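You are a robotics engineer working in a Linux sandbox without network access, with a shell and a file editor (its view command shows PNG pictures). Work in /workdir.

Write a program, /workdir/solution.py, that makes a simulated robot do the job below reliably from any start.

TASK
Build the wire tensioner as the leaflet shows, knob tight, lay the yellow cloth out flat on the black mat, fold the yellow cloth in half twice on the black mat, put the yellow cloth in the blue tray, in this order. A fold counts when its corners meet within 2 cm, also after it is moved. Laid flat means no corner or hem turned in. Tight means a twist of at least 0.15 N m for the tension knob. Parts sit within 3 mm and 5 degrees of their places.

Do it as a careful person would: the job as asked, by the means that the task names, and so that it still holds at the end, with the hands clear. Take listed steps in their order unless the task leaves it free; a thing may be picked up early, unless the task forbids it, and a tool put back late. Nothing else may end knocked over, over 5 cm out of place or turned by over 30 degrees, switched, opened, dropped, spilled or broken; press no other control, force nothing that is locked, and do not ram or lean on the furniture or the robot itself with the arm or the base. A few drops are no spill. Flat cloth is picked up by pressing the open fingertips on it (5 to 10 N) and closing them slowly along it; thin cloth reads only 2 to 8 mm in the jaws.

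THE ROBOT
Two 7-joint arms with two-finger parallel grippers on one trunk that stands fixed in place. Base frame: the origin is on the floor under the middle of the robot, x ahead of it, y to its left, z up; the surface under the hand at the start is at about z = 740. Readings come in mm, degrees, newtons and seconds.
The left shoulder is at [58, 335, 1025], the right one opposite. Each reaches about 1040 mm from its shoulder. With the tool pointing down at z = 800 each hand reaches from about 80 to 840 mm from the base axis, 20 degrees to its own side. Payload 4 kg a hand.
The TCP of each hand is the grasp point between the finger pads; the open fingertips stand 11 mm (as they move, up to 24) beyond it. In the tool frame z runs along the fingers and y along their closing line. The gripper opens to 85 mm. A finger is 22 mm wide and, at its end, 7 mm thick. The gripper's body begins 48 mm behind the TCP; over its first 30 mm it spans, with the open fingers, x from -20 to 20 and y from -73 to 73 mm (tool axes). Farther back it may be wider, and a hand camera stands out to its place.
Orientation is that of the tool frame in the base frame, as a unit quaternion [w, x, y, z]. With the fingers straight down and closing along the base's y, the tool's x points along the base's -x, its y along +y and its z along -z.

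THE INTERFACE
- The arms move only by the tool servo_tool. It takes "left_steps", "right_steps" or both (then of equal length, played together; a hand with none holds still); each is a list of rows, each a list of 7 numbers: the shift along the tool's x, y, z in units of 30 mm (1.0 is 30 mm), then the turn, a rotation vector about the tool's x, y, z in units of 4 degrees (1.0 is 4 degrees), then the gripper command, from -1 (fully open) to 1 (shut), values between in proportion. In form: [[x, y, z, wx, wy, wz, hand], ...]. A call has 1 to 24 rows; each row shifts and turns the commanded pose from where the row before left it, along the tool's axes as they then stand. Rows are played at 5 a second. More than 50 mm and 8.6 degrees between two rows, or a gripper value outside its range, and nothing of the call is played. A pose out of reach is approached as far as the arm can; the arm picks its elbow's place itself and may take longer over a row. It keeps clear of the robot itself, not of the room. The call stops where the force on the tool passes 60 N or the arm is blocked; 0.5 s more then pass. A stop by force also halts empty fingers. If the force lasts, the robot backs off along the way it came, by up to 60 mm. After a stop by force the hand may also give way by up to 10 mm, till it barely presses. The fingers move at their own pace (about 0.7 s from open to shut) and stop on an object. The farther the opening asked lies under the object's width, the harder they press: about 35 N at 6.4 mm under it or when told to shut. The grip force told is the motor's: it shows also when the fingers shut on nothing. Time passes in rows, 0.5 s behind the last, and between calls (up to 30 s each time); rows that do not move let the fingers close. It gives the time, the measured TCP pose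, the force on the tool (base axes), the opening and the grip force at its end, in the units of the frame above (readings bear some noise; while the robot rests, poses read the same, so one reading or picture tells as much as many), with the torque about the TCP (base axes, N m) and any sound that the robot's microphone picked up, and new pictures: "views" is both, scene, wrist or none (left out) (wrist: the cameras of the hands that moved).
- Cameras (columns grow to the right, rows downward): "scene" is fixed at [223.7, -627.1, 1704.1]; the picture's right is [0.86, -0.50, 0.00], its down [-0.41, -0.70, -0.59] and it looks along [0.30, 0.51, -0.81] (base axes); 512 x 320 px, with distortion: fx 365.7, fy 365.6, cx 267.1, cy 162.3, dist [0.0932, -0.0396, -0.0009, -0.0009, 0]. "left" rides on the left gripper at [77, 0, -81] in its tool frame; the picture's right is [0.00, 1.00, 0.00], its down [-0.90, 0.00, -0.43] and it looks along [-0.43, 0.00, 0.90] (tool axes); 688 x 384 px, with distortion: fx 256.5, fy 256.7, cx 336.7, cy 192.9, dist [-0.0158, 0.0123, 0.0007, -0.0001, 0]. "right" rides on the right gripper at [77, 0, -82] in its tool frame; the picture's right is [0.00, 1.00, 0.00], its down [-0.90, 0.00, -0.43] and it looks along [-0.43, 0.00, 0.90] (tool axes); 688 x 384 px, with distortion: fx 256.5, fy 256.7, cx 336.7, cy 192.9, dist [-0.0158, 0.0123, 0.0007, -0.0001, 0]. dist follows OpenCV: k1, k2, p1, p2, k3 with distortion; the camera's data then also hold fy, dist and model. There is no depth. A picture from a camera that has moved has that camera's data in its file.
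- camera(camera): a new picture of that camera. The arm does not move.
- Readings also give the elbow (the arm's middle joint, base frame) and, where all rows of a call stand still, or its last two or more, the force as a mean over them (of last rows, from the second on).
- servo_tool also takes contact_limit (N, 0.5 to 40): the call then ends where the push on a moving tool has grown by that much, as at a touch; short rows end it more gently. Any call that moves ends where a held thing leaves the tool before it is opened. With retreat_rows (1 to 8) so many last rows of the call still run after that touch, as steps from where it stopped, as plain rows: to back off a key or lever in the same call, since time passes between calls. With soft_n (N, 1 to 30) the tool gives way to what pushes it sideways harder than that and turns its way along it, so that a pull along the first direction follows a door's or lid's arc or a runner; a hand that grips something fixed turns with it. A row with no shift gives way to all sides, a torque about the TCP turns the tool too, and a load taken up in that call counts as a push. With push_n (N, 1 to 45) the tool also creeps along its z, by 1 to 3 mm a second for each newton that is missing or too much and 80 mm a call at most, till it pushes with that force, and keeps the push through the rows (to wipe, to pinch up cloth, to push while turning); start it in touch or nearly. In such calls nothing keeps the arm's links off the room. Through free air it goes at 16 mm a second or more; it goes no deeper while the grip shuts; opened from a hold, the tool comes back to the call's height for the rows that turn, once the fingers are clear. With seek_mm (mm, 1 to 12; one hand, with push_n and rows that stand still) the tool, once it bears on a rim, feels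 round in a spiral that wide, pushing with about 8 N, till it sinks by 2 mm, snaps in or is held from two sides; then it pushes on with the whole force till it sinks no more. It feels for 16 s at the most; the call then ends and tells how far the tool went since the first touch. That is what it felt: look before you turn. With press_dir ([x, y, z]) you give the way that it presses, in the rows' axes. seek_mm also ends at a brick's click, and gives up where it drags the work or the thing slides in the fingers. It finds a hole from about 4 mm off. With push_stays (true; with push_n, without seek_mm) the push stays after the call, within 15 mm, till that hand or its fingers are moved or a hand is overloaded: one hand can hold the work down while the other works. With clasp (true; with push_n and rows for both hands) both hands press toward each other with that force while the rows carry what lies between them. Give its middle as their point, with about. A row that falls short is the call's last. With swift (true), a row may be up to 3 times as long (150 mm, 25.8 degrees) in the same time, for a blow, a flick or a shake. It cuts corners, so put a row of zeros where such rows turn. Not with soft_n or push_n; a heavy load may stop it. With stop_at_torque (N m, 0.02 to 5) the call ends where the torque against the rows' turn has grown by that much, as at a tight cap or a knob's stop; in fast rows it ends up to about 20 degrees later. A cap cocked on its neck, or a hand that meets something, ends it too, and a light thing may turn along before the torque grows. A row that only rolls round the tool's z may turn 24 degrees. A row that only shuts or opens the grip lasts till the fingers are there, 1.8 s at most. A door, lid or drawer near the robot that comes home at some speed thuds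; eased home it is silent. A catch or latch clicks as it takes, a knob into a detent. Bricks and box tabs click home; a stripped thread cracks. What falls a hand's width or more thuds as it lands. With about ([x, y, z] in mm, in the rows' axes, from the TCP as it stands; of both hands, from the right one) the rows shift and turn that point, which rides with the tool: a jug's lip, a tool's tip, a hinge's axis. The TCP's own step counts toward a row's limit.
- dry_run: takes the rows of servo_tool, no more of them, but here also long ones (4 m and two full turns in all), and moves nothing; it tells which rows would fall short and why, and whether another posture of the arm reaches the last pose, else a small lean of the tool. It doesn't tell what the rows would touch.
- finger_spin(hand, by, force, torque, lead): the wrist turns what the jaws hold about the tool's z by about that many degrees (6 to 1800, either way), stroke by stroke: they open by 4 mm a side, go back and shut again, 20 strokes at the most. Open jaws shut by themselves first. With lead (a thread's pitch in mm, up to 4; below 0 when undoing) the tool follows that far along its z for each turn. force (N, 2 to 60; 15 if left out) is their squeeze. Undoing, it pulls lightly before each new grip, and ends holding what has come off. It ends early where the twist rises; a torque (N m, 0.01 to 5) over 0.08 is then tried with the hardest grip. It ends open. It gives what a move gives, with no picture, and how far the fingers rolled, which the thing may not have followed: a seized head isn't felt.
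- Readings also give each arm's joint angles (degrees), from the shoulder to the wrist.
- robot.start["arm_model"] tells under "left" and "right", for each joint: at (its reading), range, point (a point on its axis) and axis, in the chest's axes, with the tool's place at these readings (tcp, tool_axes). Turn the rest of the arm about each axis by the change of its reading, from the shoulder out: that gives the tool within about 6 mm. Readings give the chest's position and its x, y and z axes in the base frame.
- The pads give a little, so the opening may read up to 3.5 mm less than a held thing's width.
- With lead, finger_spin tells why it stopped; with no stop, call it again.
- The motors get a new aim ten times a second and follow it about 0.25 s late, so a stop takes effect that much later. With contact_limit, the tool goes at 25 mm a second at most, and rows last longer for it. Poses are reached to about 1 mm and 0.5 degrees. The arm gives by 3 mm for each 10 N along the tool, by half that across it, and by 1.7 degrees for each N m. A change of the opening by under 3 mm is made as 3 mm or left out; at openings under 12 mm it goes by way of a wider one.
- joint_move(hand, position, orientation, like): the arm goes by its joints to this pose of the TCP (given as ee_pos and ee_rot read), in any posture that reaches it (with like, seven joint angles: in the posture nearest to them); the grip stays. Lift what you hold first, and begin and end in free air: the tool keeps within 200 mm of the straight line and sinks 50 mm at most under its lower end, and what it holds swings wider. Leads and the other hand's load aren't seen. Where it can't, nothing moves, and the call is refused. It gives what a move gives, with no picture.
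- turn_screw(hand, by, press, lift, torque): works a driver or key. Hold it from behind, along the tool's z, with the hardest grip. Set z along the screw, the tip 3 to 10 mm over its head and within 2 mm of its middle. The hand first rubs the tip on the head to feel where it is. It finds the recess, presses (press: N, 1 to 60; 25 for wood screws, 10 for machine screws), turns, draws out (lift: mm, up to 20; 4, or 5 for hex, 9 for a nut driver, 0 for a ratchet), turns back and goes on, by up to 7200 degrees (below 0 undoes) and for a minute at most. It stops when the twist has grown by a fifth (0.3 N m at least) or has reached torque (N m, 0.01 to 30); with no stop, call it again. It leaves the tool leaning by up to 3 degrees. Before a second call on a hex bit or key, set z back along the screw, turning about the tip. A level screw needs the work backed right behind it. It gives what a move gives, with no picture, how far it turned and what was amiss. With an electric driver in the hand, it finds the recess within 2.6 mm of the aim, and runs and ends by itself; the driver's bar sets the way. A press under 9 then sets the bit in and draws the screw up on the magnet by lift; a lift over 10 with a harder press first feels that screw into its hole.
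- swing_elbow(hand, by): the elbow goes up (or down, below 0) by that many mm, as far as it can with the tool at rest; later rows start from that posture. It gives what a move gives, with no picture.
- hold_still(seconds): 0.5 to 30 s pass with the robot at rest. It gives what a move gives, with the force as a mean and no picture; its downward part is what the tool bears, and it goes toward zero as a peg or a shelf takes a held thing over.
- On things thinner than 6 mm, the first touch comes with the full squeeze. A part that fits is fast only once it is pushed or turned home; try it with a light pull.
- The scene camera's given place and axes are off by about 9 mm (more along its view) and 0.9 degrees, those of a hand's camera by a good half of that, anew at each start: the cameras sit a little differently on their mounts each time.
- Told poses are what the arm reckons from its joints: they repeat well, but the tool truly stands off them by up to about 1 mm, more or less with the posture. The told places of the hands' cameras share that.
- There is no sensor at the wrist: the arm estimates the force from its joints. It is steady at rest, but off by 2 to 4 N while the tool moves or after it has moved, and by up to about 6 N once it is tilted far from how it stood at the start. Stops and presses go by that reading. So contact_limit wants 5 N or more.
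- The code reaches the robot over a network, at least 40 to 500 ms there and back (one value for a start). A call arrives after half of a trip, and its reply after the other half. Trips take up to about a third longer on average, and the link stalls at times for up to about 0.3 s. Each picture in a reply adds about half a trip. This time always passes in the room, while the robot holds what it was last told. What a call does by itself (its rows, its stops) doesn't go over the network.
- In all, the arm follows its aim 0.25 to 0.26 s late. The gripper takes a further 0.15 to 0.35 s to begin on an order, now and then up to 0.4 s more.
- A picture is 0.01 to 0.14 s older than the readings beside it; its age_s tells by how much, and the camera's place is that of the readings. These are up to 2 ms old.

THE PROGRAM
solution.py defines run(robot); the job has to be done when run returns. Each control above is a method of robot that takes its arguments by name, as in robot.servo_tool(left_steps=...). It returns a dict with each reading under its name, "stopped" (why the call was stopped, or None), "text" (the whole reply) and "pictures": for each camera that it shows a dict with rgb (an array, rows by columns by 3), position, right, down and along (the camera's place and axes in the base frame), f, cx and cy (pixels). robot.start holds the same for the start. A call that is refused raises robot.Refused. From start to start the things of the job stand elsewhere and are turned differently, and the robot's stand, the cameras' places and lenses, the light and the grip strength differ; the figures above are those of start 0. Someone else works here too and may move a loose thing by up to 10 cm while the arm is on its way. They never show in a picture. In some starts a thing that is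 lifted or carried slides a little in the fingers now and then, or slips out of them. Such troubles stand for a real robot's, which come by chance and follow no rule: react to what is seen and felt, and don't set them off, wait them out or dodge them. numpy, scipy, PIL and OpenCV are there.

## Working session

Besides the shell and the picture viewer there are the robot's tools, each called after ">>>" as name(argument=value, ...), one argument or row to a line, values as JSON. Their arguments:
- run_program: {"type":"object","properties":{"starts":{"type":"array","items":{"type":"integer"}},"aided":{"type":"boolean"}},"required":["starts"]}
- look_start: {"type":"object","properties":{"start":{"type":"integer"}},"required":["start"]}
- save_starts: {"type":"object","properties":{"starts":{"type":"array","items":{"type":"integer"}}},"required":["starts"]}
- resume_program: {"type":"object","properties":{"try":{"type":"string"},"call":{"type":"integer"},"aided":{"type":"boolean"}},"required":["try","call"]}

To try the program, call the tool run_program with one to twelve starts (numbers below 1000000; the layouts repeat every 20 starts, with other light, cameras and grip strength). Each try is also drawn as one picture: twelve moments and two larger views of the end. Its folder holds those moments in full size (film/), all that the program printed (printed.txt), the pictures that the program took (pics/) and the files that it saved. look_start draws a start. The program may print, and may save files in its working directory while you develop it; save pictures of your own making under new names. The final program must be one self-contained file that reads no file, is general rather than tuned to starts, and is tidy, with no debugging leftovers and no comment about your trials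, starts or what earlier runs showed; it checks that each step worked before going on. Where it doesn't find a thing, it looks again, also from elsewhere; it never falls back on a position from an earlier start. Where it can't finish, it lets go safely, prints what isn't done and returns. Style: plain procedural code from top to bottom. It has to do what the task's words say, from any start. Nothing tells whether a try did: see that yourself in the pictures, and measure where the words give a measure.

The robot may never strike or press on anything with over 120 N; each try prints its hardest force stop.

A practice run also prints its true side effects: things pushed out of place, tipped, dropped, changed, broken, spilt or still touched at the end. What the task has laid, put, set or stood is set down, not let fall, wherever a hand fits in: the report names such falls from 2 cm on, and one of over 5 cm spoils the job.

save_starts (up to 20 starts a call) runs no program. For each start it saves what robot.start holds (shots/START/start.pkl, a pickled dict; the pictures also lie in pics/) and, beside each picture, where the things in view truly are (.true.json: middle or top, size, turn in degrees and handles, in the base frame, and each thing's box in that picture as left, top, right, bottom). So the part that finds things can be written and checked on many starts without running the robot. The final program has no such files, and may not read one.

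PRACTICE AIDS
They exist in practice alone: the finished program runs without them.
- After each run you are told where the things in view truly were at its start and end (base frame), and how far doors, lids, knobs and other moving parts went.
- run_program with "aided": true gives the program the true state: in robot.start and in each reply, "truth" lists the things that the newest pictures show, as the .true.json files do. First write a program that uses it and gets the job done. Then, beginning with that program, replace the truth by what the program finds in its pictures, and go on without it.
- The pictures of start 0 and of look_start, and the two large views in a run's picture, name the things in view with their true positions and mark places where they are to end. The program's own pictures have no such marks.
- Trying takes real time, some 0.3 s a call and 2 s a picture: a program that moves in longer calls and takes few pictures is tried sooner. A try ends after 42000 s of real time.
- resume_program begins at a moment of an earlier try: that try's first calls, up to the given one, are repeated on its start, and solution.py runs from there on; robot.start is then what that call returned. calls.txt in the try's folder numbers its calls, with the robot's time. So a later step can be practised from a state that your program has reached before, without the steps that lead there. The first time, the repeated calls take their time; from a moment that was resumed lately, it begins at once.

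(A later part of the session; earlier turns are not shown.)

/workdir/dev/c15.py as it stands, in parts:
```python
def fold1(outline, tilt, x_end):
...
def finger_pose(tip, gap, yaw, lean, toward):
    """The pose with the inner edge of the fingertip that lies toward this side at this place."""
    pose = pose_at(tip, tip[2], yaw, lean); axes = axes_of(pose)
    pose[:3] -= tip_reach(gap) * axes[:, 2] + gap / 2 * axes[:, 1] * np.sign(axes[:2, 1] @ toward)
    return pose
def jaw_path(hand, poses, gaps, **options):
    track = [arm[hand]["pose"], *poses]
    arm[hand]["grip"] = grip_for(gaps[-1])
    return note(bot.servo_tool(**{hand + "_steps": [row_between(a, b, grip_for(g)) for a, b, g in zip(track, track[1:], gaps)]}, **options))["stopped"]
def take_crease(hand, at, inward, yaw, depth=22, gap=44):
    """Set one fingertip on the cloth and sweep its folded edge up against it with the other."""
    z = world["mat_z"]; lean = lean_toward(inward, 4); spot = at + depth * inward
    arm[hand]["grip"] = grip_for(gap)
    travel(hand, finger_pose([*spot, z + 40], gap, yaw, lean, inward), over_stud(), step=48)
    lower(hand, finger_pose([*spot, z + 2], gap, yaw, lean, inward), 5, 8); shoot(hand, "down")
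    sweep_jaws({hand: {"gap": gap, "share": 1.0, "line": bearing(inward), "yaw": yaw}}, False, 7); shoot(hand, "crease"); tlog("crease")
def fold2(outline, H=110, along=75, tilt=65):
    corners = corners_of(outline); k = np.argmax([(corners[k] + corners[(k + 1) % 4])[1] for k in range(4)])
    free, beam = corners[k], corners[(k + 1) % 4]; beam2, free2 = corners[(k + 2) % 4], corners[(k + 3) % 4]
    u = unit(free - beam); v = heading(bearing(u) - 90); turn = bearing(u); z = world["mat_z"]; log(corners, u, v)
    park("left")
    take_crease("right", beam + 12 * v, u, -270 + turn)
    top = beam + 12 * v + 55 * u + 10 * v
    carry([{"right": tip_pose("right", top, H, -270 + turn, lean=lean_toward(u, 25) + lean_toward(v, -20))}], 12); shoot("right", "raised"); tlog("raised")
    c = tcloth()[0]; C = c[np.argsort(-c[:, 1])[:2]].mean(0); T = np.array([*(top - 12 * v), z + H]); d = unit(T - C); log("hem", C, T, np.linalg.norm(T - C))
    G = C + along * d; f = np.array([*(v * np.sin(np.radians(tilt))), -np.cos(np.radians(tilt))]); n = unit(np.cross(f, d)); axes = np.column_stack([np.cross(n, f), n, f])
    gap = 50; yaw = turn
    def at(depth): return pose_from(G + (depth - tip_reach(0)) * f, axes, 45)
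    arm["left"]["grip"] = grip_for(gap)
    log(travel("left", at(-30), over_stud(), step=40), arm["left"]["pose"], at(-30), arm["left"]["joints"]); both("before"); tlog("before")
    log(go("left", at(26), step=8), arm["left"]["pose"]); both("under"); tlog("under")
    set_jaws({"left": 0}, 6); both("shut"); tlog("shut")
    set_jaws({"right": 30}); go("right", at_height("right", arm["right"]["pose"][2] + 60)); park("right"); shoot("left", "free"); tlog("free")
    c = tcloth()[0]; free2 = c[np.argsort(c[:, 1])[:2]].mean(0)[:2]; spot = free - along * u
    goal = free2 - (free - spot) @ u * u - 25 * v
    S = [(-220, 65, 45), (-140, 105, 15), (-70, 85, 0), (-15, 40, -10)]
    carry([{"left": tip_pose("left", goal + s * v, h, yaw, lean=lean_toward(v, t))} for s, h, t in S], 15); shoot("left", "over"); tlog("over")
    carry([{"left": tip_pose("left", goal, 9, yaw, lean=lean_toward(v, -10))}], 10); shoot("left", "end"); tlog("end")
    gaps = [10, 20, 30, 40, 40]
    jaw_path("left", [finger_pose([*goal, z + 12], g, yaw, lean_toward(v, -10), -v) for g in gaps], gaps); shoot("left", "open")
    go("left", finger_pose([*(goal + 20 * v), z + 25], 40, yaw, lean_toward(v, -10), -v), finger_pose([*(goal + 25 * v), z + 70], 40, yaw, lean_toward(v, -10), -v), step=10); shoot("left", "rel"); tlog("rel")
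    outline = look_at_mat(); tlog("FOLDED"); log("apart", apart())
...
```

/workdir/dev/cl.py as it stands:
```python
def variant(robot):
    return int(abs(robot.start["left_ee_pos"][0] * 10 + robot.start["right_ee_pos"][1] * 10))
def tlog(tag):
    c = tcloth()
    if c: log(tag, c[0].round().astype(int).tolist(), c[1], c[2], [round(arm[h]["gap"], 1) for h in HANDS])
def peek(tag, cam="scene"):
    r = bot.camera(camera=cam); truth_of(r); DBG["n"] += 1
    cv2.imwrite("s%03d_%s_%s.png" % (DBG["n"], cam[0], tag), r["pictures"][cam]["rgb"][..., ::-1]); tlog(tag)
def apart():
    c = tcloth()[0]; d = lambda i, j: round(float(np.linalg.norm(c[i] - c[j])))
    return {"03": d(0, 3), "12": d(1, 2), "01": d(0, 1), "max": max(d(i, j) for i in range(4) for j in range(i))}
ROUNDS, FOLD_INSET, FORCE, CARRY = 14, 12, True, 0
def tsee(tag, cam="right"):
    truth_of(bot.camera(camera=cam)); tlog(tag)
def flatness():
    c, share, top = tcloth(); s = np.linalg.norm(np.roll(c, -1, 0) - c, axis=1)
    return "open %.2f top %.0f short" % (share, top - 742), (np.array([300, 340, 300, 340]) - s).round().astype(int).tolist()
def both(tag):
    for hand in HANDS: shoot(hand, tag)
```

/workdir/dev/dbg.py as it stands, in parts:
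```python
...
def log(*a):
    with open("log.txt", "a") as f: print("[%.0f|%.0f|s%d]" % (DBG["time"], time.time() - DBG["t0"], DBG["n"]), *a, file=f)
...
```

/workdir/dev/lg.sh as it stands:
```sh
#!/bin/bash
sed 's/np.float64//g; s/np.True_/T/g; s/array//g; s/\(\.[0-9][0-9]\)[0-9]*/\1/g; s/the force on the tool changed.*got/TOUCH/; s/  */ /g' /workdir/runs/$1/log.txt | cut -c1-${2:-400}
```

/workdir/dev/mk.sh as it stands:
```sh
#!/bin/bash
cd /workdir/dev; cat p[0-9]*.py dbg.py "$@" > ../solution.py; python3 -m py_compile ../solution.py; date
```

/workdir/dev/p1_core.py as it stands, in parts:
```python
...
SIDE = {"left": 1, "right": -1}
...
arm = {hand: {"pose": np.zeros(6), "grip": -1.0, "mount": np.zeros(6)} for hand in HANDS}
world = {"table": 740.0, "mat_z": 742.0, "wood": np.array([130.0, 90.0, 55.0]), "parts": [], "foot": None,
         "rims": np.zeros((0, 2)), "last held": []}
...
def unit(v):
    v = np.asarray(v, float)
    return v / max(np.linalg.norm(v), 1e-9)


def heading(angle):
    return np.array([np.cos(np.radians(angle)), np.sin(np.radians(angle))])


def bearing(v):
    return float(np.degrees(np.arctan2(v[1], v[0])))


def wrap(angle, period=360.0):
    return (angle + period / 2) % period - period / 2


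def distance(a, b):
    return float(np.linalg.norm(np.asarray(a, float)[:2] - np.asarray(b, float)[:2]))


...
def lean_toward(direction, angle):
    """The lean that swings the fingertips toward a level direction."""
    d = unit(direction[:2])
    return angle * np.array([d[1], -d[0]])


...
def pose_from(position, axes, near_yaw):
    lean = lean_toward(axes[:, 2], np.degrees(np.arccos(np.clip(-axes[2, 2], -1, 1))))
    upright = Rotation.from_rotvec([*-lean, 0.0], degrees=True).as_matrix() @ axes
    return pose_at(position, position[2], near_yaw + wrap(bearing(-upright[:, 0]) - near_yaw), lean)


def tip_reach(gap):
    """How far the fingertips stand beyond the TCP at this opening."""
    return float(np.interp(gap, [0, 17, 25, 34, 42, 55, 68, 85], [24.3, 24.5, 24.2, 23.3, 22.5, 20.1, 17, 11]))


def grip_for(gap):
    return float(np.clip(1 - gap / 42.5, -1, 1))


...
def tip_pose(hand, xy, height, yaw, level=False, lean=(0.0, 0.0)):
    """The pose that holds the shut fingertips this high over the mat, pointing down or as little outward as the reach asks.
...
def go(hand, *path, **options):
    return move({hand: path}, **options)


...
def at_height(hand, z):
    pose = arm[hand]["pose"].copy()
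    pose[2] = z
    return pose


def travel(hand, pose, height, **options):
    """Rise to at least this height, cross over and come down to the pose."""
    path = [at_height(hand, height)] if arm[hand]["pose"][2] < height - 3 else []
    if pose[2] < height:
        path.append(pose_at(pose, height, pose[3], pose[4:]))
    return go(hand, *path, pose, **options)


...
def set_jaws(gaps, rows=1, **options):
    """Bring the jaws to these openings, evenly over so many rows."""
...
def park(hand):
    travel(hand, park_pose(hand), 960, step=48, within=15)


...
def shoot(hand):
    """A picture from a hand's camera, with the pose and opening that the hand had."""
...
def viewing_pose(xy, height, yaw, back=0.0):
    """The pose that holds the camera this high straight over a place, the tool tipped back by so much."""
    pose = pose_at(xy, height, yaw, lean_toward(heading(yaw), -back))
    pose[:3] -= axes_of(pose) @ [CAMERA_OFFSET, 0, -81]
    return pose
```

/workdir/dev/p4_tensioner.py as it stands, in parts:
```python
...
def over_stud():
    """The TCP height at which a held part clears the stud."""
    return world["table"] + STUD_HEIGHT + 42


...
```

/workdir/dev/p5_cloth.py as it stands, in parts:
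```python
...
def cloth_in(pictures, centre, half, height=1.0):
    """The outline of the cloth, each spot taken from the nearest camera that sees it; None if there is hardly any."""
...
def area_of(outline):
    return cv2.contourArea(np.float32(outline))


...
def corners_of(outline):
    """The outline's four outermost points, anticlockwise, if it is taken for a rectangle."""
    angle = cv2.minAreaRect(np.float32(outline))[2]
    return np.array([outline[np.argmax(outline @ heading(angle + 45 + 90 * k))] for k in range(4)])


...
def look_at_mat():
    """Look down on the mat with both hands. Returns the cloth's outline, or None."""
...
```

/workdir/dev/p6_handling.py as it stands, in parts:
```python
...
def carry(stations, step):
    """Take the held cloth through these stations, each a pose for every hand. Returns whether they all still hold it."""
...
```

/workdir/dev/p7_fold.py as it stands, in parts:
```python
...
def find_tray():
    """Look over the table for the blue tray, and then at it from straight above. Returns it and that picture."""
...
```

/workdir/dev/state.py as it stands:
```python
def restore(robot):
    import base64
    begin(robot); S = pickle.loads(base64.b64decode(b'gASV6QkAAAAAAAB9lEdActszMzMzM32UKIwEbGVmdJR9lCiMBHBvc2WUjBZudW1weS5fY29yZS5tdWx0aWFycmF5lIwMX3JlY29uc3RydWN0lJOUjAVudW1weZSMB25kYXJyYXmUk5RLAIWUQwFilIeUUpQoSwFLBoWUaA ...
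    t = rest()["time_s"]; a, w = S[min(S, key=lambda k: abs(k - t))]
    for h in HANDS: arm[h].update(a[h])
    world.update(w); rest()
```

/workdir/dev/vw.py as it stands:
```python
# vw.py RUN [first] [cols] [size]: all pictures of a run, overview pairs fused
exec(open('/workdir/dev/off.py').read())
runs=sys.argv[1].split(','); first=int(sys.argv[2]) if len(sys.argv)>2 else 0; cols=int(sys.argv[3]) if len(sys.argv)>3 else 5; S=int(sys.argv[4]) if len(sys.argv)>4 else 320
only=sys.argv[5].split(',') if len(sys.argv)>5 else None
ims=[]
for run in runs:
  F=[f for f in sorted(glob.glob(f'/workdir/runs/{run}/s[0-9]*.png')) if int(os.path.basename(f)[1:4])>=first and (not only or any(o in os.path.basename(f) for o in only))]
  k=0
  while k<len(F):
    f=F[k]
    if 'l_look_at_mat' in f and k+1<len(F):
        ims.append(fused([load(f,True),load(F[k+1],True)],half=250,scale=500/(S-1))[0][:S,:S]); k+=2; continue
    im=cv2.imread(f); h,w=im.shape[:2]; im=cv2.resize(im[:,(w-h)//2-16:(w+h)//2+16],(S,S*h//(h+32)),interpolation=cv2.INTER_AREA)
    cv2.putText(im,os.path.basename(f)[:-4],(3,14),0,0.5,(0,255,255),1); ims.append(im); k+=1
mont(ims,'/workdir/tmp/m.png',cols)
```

View /workdir/tmp/m.png

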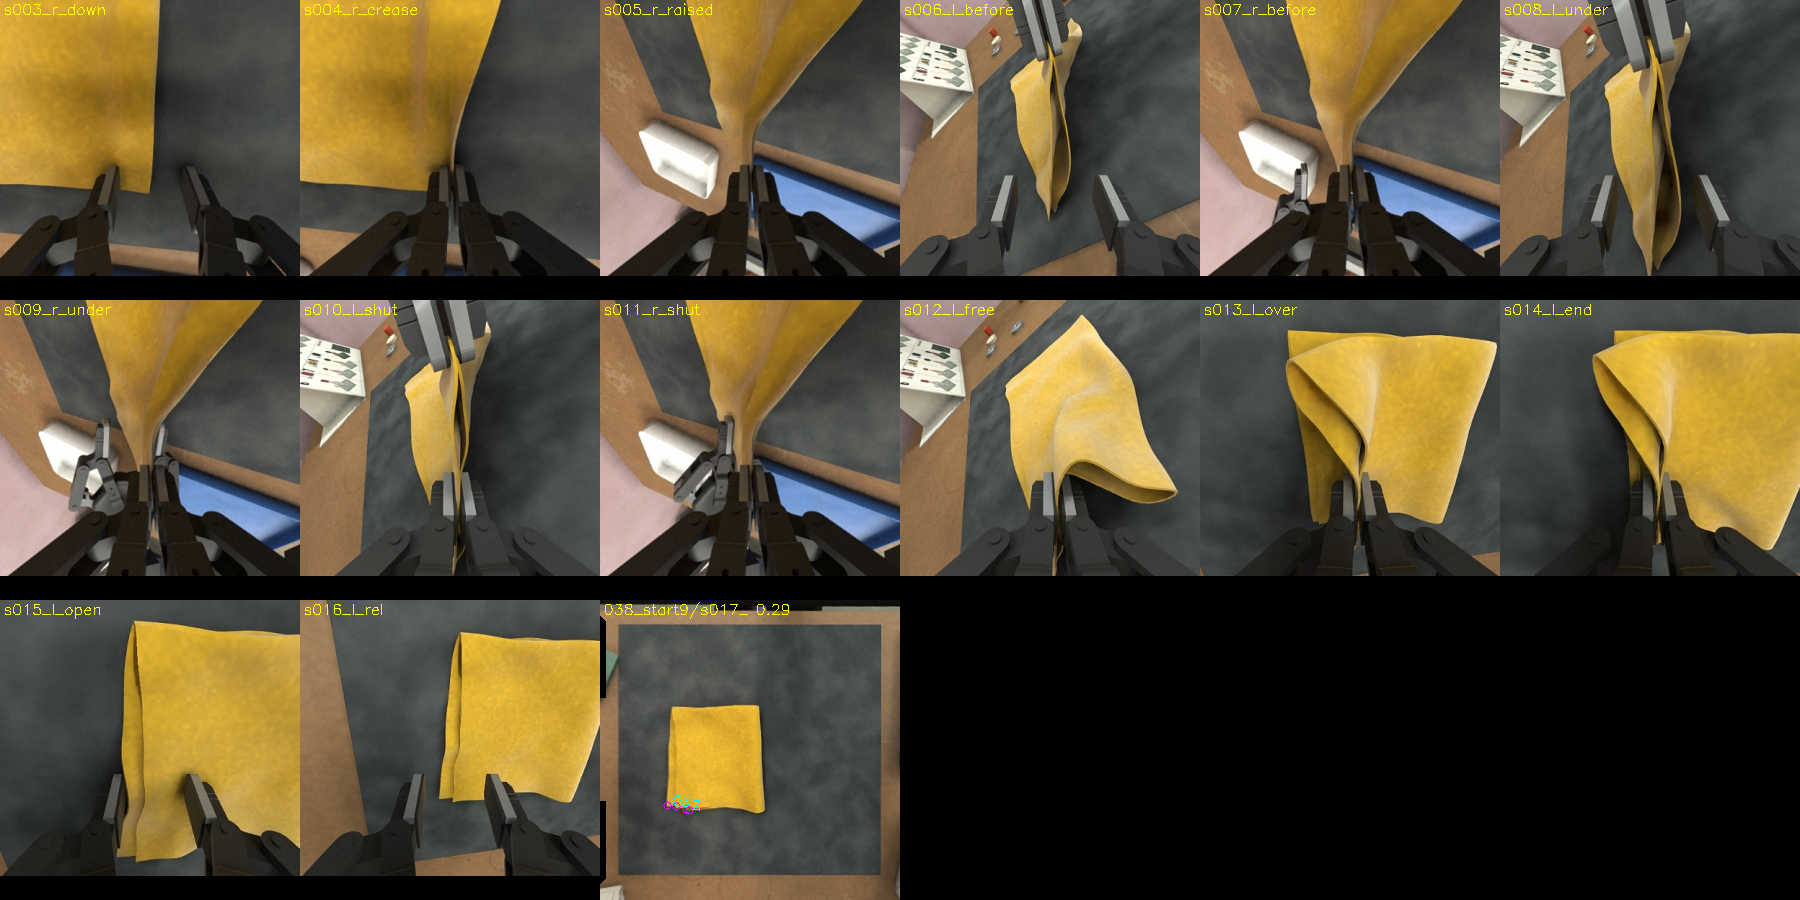

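```bash
cd /workdir/dev && grep -n "def over_stud" -A6 p4_tensioner.py; grep -n "def rectangle_of" -A14 p2_survey.py
python3 - <<'EOF'
s=open('c15.py').read()
head=s[:s.index('def fold2')]
new='''def look_at_end(hand, middle, outward):
    """Look from outside at an end of the strip. Returns the end's two corners that lie on the mat, the farther one first."""
    arm[hand]["grip"] = -1.0
    travel(hand, viewing_pose(middle + 110 * outward, world["table"] + 270, bearing(outward), 45), over_stud(), step=48, within=15)
    outline = cloth_in([shoot(hand)], middle, 150)
    return [outline[np.argmax(outline @ (outward + side * heading(bearing(outward) - 90 * SIDE[hand])))] for side in (1, -1)]
def fold2(outline, H=110, along=75, tilt=65, depth=26):
    corners = corners_of(outline); k = np.argmax([(corners[k] + corners[(k + 1) % 4])[1] for k in range(4)])
    free, beam = corners[k], corners[(k + 1) % 4]; beam2, free2 = corners[(k + 2) % 4], corners[(k + 3) % 4]
    u = unit(free - beam); v = heading(bearing(u) - 90); turn = bearing(u); z = world["mat_z"]; log(corners, u, v)
    park("left")
    take_crease("right", beam + 12 * v, u, -270 + turn)
    top = beam + 12 * v + 55 * u + 10 * v
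    carry([{"right": tip_pose("right", top, H, -270 + turn, lean=lean_toward(u, 25) + lean_toward(v, -20))}], 12)
    C = np.array([*look_at_end("left", free - 30 * u - 20 * v, -v)[0], z + 3]); tlog("raised")
    T = np.array([*(top - 12 * v), z + H]); d = unit(T - C); log("hem", C, T, np.linalg.norm(T - C))
    G = C + along * d; f = np.array([*(v * np.sin(np.radians(tilt))), -np.cos(np.radians(tilt))]); n = unit(np.cross(f, d)); axes = np.column_stack([np.cross(n, f), n, f])
    gap = 50
    def at(depth): return pose_from(G + (depth - tip_reach(0)) * f, axes, 45)
    arm["left"]["grip"] = grip_for(gap)
    go("left", at(-60), at(-30), step=40); go("left", at(depth), step=8); shoot("left", "under")
    set_jaws({"left": 0}, 6)
    set_jaws({"right": 30}); go("right", at_height("right", arm["right"]["pose"][2] + 60)); 
    travel("right", viewing_pose((beam2 + free2) / 2 + 110 * v, world["table"] + 270, bearing(v), 45), over_stud(), step=48, within=15)
    goal = free2 - along * u - 65 * v; yaw = turn
    S = [(-180, 65, 45), (-100, 105, 15), (-45, 85, 0)]
    carry([{"left": tip_pose("left", goal + s * v, h, yaw, lean=lean_toward(v, t))} for s, h, t in S], 15)
    free2, beam2 = look_at_end("right", (beam2 + free2) / 2 - 20 * v, v); tlog("over"); log("end", free2, beam2)
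    u = unit(free2 - beam2); v = heading(bearing(u) - 90); yaw = bearing(u)
    goal = free2 - (along - 4) * u - (depth + 15.5) * v
    carry([{"left": tip_pose("left", goal + s * v, h, yaw, lean=lean_toward(v, -10))} for s, h in ((-15, 40), (0, 9))], 10); both("end"); tlog("end")
    gaps = [10, 20, 30, 40, 40]
    jaw_path("left", [finger_pose([*goal, z + 12], g, yaw, lean_toward(v, -10), -v) for g in gaps], gaps)
    go("left", finger_pose([*(goal + 20 * v), z + 25], 40, yaw, lean_toward(v, -10), -v), finger_pose([*(goal + 25 * v), z + 70], 40, yaw, lean_toward(v, -10), -v), step=10); shoot("right", "rel")
    outline = look_at_mat(); tlog("FOLDED"); log("apart", apart())
    return outline
def to_tray(outline, depth=22, H=48):
    park("right"); tray, _ = find_tray(); z = world["mat_z"]
    corners = corners_of(outline); k = np.argmax([(corners[k] + corners[(k + 1) % 4])[1] for k in range(4)])
    a, b = corners[k], corners[(k + 1) % 4]; v = heading(bearing(a - b) - 90); length = distance(corners[k - 1], a)
    way = heading(90 + wrap(tray["yaw"], 90)); log("packet", corners, way)
    take_crease("left", (a + b) / 2, v, bearing(-v) + 90, depth)
    start = (a + b) / 2 + depth * v; end = tray["middle"] + (length / 2 - depth) * way; entry = tray["middle"] - 190 * way
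    def at(xy, h, d, t): return {"left": tip_pose("left", xy, h, bearing(d) + 90, lean=lean_toward(d, -t))}
    mid = unit(entry - start)
    carry([at(start - 15 * v, 25, -v, 20), at(start + 50 * mid, H, mid, 30), at(entry - 30 * mid, H, mid, 30), at(entry + 40 * way, H, way, 30)], 15); shoot("left", "entry"); tlog("entry")
    carry([at(end - 40 * way, H, way, 30), at(end - 10 * way, 28, way, 20), at(end, 12, way, 4)], 15); shoot("left", "in"); tlog("in")
    gaps = [10, 20, 30, 36, 36]; yaw = bearing(way) + 90
    jaw_path("left", [finger_pose([*end, z + 14], g, yaw, lean_toward(way, -4), -way) for g in gaps], gaps); shoot("left", "open")
    go("left", at_height("left", z + 90), step=10)
    find_tray(); tlog("TRAY"); log("apart", apart())
def run(robot):
    restore(robot)
    outline = look_at_mat()
    if area_of(outline) > 80000: outline = fold1(outline, 25, 400)
    to_tray(fold2(outline))
'''
open('c16.py','w').write(head+new)
EOF
./mk.sh cl.py state.py c16.py
```

```text
5:def over_stud():
6-    """The TCP height at which a held part clears the stud."""
7-    return world["table"] + STUD_HEIGHT + 42
8-
9-
10-def remember(picture, centre, half):
11-    """Update the lists of loose parts and the foot's place from a picture."""
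30:def rectangle_of(mask, origin, scale):
31-    """The smallest rectangle round a mask of a top view: middle, sides, and the bearing of its first side (within 45)."""
32-    middle, sides, angle = cv2.minAreaRect(np.argwhere(mask).astype(np.float32))
33-    turned = wrap(angle, 90)
34-    if abs(wrap(angle - turned, 180)) > 45:
35-        sides = sides[::-1]
36-    return {"middle": origin + scale * np.array(middle), "sides": scale * (np.array(sides) + 1), "yaw": turned}
37-
38-
39-def within_rectangle(points, rectangle):
40-    """How deep the points lie inside a rectangle; below zero outside it."""
41-    offsets = np.asarray(points, float)[..., :2] - rectangle["middle"]
42-    along = np.stack([offsets @ heading(rectangle["yaw"]), offsets @ heading(rectangle["yaw"] + 90)], -1)
43-    return (rectangle["sides"] / 2 - np.abs(along)).min(-1)
44-
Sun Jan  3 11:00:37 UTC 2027
```

>>> resume_program(
  try="037_start9",
  call=139,
  aided=true,
)

```text
start 9: the program ran to its end; ended at 398 s after 53 calls; force stops 0; side effects: none; picture: runs/039_start9/film.png
truly, at the start (base frame, mm): tensioner foot middle [307.0, -328.0, 793.0], turned -114.0 degrees; pressure disc middle [574.0, -379.0, 744.0], turned -83.0 degrees; felt pad middle [567.0, -441.0, 745.0], turned 128.0 degrees; felt pad middle [344.0, -442.0, 745.0], turned 28.0 degrees; pressure disc middle [482.0, -363.0, 744.0], turned -120.0 degrees; buffer sleeve middle [570.0, -521.0, 751.0], turned -25.0 degrees; thrust collar middle [432.0, -520.0, 744.0], turned 115.0 degrees; tension knob middle [344.0, -547.0, 748.0], turned 75.0 degrees; yellow cloth middle [635.0, 286.0, 760.0], its own corners [[691.0, 345.0, 781.0], [583.0, 381.0, 745.0], [553.0, 231.0, 776.0], [666.0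, 198.0, 745.0]], 24% lying open; black mat top [445.0, -50.0, 742.0], turned -90.0 degrees; tray top [368.0, 315.0, 744.0], turned -93.0 degrees; blue tray middle [368.0, 315.0, 752.0], turned -93.0 degrees; white tub middle [634.0, 287.0, 760.0], turned -102.0 degrees
truly, at the end (base frame, mm): tensioner foot middle [307.0, -328.0, 793.0], turned -114.0 degrees; pressure disc middle [574.0, -379.0, 744.0], turned -83.0 degrees; felt pad middle [567.0, -441.0, 745.0], turned 128.0 degrees; felt pad middle [344.0, -442.0, 745.0], turned 28.0 degrees; pressure disc middle [482.0, -363.0, 744.0], turned -120.0 degrees; buffer sleeve middle [570.0, -521.0, 751.0], turned -25.0 degrees; thrust collar middle [432.0, -520.0, 744.0], turned 115.0 degrees; tension knob middle [344.0, -547.0, 748.0], turned 75.0 degrees; yellow cloth middle [361.0, 312.0, 749.0], its own corners [[434.0, 230.0, 753.0], [436.0, 236.0, 748.0], [434.0, 226.0, 745.0], [437.0, 251.0, 754.0]], 28% lying open; black mat top [445.0, -50.0, 742.0], turned -90.0 degrees; tray top [368.0, 315.0, 744.0], turned -93.0 degrees; blue tray middle [368.0, 315.0, 752.0], turned -93.0 degrees; white tub middle [634.0, 287.0, 760.0], turned -102.0 degrees
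```

```bash
cd /workdir/dev && ./lg.sh 039_start9; python3 vw.py 039_start9 5 6 300
```

```text
[305|3|s2] [[ 551.9 108.7]
 [ 384.3 99.9]
 [ 384.7 -198.1]
 [ 552.1 -195.3]] [1. 0.1] [ 0.1 -1. ]
[320|24|s4] crease [[551, 111, 744], [552, -186, 746], [552, -193, 743], [543, 107, 743]] 0.51 760.0 [85.2, 3.1]
[326|44|s5] raised [[527, 136, 744], [549, -162, 746], [548, -169, 743], [523, 130, 743]] 0.42 869.0 [85.2, 2.9]
[326|44|s5] hem [527.3 132.9 744.8] [439.8 92.8 851.8] 143.92
[353|151|s7] over [[547, -80, 848], [547, -161, 746], [546, -168, 743], [489, -38, 843]] 0.27 865.0 [2.9, 85.2]
[353|151|s7] end [ 546.7 -167.8] [ 377.4 -168.2]
[356|166|s9] end [[545, -155, 778], [546, -161, 746], [545, -168, 743], [514, -90, 789]] 0.27 798.0 [2.9, 85.2]
[364|179|s12] FOLDED [[544, -188, 753], [547, -177, 746], [545, -182, 743], [551, -164, 755]] 0.27 770.0 [85.2, 85.2]
[364|179|s12] apart {'03': 25, '12': 6, '01': 13, 'max': 25}
[368|182|s13] tray {'middle': ([368. , 313.7]), 'sides': ([238.5, 218.6]), 'yaw': -3.36}
[368|182|s13] packet [[ 383.6 -39.1]
 [ 376.4 -181.7]
 [ 546.5 -191. ]
 [ 564.1 -41.7]] [0.1 1. ]
[378|210|s15] crease [[539, -197, 752], [542, -185, 745], [540, -191, 743], [546, -175, 754]] 0.25 776.0 [6.8, 85.2]
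[385|247|s16] entry [[431, 51, 753], [432, 61, 746], [431, 54, 743], [434, 75, 753]] 0.23 811.0 [6.0, 85.2]
[390|276|s17] in [[434, 230, 753], [435, 236, 748], [433, 226, 745], [437, 251, 754]] 0.26 778.0 [4.3, 85.2]
[398|287|s19] tray {'middle': ([367.9, 313.6]), 'sides': ([238.2, 218.6]), 'yaw': -3.46}
[398|287|s19] TRAY [[434, 230, 753], [436, 236, 748], [434, 226, 745], [437, 251, 754]] 0.28 775.0 [84.8, 85.2]
[398|287|s19] apart {'03': 21, '12': 11, '01': 8, 'max': 27}
```

View /workdir/tmp/m.png

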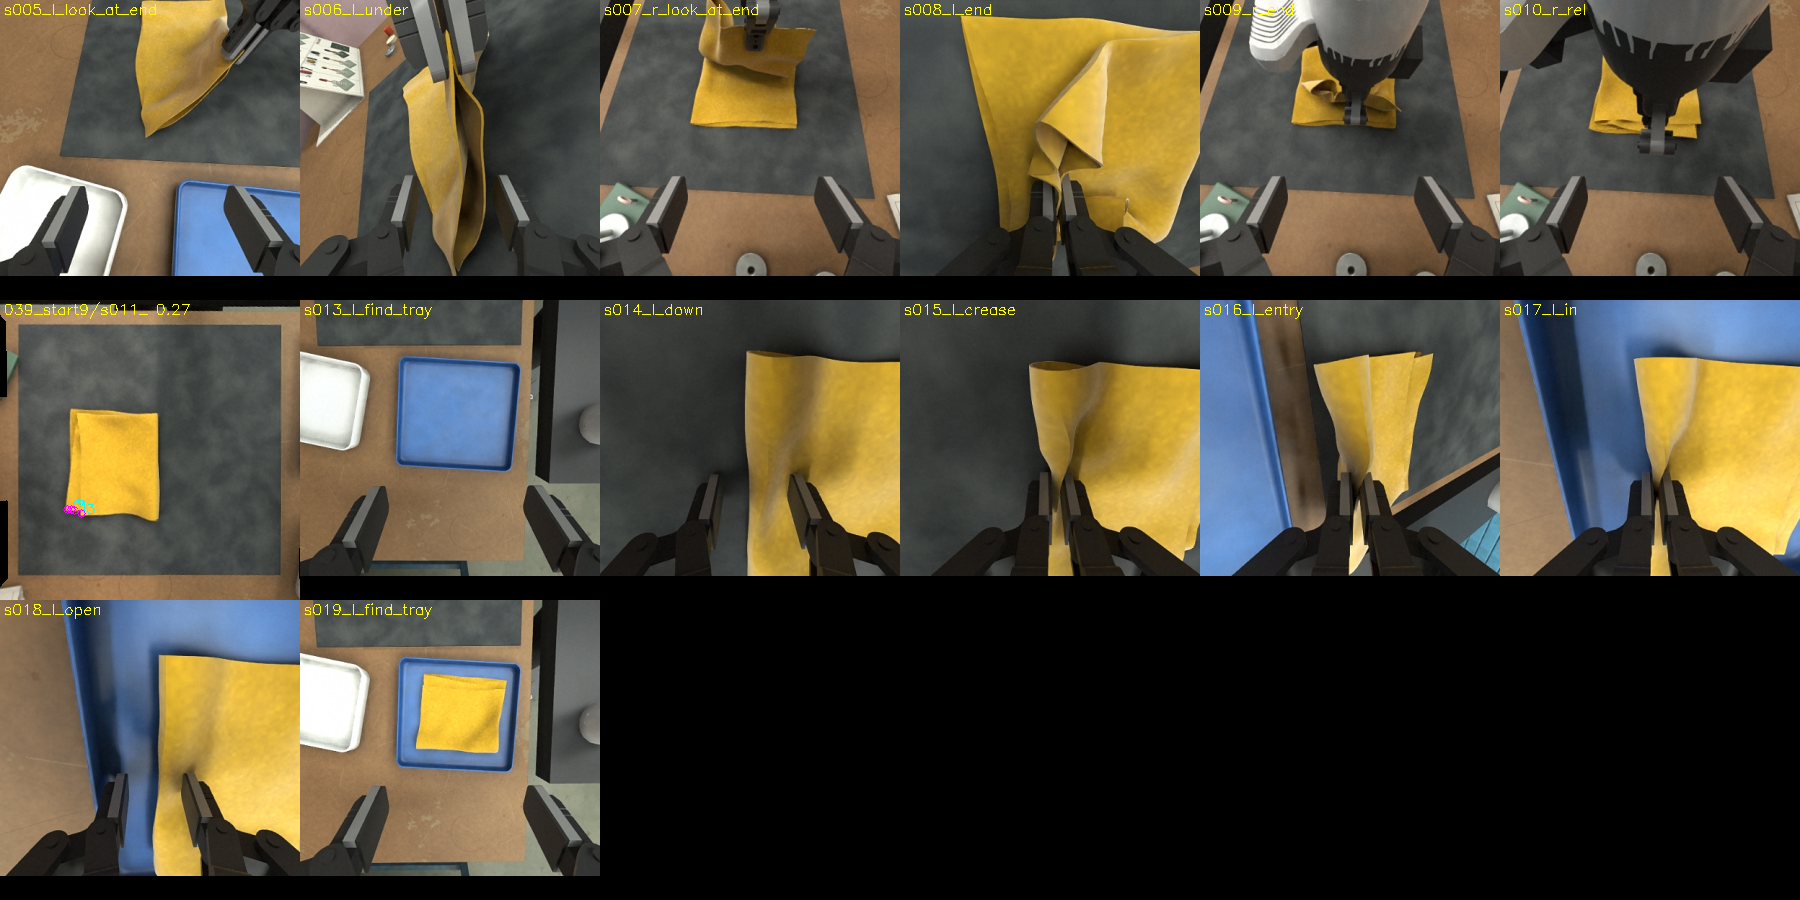

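```bash
cd /workdir/dev && cat c14.py; ls ../runs | tail -22 | tr '\n' ' '; for r in 034_start9 035_start9 034_start2 035_start2 035_start7 034_start7; do [ -f ../runs/$r/log.txt ] && echo == $r && ./lg.sh $r | grep -E "RESULT|open|hang" | cut -c1-200; done
```

```text
def fold2(outline, gap, force, side, S, release, shut=0, wait=0):
    global PINCH_FORCE, SIDE_INSET, PINCH_GAP
    PINCH_FORCE, SIDE_INSET, PINCH_GAP = force, side, gap
    pinches, present = crease_pinches(outline, 300, 0); way = heading(180); end = np.array([455., -20])
    for hand in HANDS: pinches[hand].update(yaw=270 * SIDE[hand] + present, gap=gap, shut=shut, at=pinches[hand]["at"] + (gap - 48) / 2 * heading(pinches[hand]["line"])); log(pinches[hand])
    pinch_up(pinches); both("pinch"); tlog("pinch")
    if wait: rest(wait); tsee("waited")
    _, half, _, yaws = held_pair(); L = 150 - (34 if gap > 60 else 17)
    lift_pair(end - (L + 90) * way, 0, L + 25); both("hang"); tlog("hang")
    def to(S): return carry([pair_poses(end + s * way, half - 1, 0, h, yaws, h < 50, lean_toward(way, -t)) for s, h, t in S], 15)
    to([(-L - 35, L - 12, S[0][2] / 2)] + S[:1]); both("lay"); tlog("lay")
    if release == "loose": set_jaws({h: 16 for h in HANDS}); tsee("loose")
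    to(S[1:]); both("end"); tlog("end")
    slide_off(way); tsee("rel")
def run(robot):
    restore(robot); P = robot.start.get("pictures", {})
    outline = look_at_mat()
    S = [(-60, 50, 30), (-25, 20, 30), (0, 8, 30)]
    if "left" in P: fold2(outline, 72, 10, 14, S, "", 6)
    elif "right" in P: fold2(outline, 72, 18, 14, S, "", 0, 3)
    else: fold2(outline, 72, 18, 14, S, "", 6)
    look_at_mat(); tlog("FOLDED"); log("apart", apart())
025_start0 025_start1 025_start10 025_start11 025_start4 025_start6 025_start8 025_start9 026_start9 027_start9 028_start9 029_start9 030_start9 031_start9 032_start9 033_start9 034_start9 035_start9 036_start9 037_start9 038_start9 039_start9 == 034_start9
[342|252|s6] hang [[663, -112, 769], [666, -93, 763], [562, 69, 743], [734, -41, 741]] 0.21 912.0 [1.9, 2.4]
== 035_start9
[337|56|s6] hang [[614, -51, 743], [615, -1, 745], [612, 15, 743], [609, -15, 743]] 0.13 902.0 [5.2, 6.8]
```

```bash
cd /workdir/dev && grep -l RESULT ../runs/0[23]*/log.txt; for f in $(grep -l RESULT ../runs/0[23]*/log.txt); do r=$(basename $(dirname $f)); echo == $r; ./lg.sh $r | grep -E "RESULT|open " | cut -c1-200; done; for r in ../runs/025_*; do r=$(basename $r); echo == $r; ./lg.sh $r | grep -E "VIEW" | sed 's/.*\]\] //; s/ \[.*//' | tr '\n' '|'; echo; done
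```

```text
../runs/032_start9/log.txt
== 032_start9
[264|3|s2] open 1.00 top 8 short [5, 6, 1, 7]
[307|92|s10] RESULT -1 14 44 in open 0.94 top 23 short [7, 19, 11, 10]
[351|196|s18] RESULT 1 14 44 tilt open 0.99 top 16 short [8, 7, -1, 13]
[392|279|s26] RESULT -1 28 44 in open 0.83 top 15 short [2, 69, 7, 71]
[434|375|s34] RESULT 1 28 44 tilt open 0.83 top 13 short [8, 63, -1, 65]
[469|456|s40] RESULT -1 14 44 air open 0.95 top 21 short [5, 50, 8, 5]
[506|548|s46] RESULT 1 20 44 air open 0.91 top 30 short [1, 40, 2, 74]
== 025_start0
0.31 787.0|0.34 780.0|0.46 776.0|0.48 777.0|0.78 775.0|0.94 759.0|0.97 757.0|0.76 768.0|0.72 773.0|0.68 789.0|0.54 776.0|0.78 777.0|0.73 775.0|0.71 782.0|
== 025_start1
0.26 786.0|0.37 774.0|0.39 773.0|0.4 774.0|0.39 775.0|0.39 776.0|0.51 771.0|0.56 775.0|0.93 764.0|0.95 761.0|0.94 762.0|0.95 763.0|0.43 774.0|0.57 767.0|
== 025_start10
0.26 798.0|0.39 766.0|0.39 767.0|0.81 772.0|0.8 785.0|0.73 774.0|0.7 768.0|0.34 790.0|0.54 764.0|0.92 767.0|0.95 766.0|0.46 778.0|0.4 772.0|0.53 767.0|
== 025_start11
0.28 789.0|0.4 788.0|0.41 787.0|0.5 779.0|0.51 779.0|0.75 768.0|0.97 757.0|0.91 770.0|0.88 770.0|0.82 769.0|0.93 764.0|0.97 758.0|0.93 763.0|0.96 760.0|
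== 025_start4
0.32 800.0|0.44 790.0|0.47 776.0|0.79 772.0|0.93 761.0|0.95 758.0|0.95 765.0|1.0 753.0|0.9 772.0|0.9 767.0|0.85 765.0|0.96 768.0|0.84 768.0|0.95 762.0|
== 025_start6
0.32 793.0|0.2 814.0|0.3 792.0|0.49 769.0|0.54 774.0|0.51 765.0|0.52 765.0|0.8 777.0|0.93 760.0|0.97 760.0|0.95 764.0|0.92 771.0|0.91 763.0|0.97 759.0|
== 025_start8
0.28 794.0|0.37 771.0|0.45 765.0|0.57 766.0|0.96 758.0|0.96 762.0|0.97 757.0|0.89 771.0|0.87 767.0|0.98 753.0|0.94 764.0|0.9 775.0|0.93 760.0|0.45 775.0|
== 025_start9
0.32 787.0|0.39 770.0|0.51 772.0|0.97 759.0|1.0 750.0|
```

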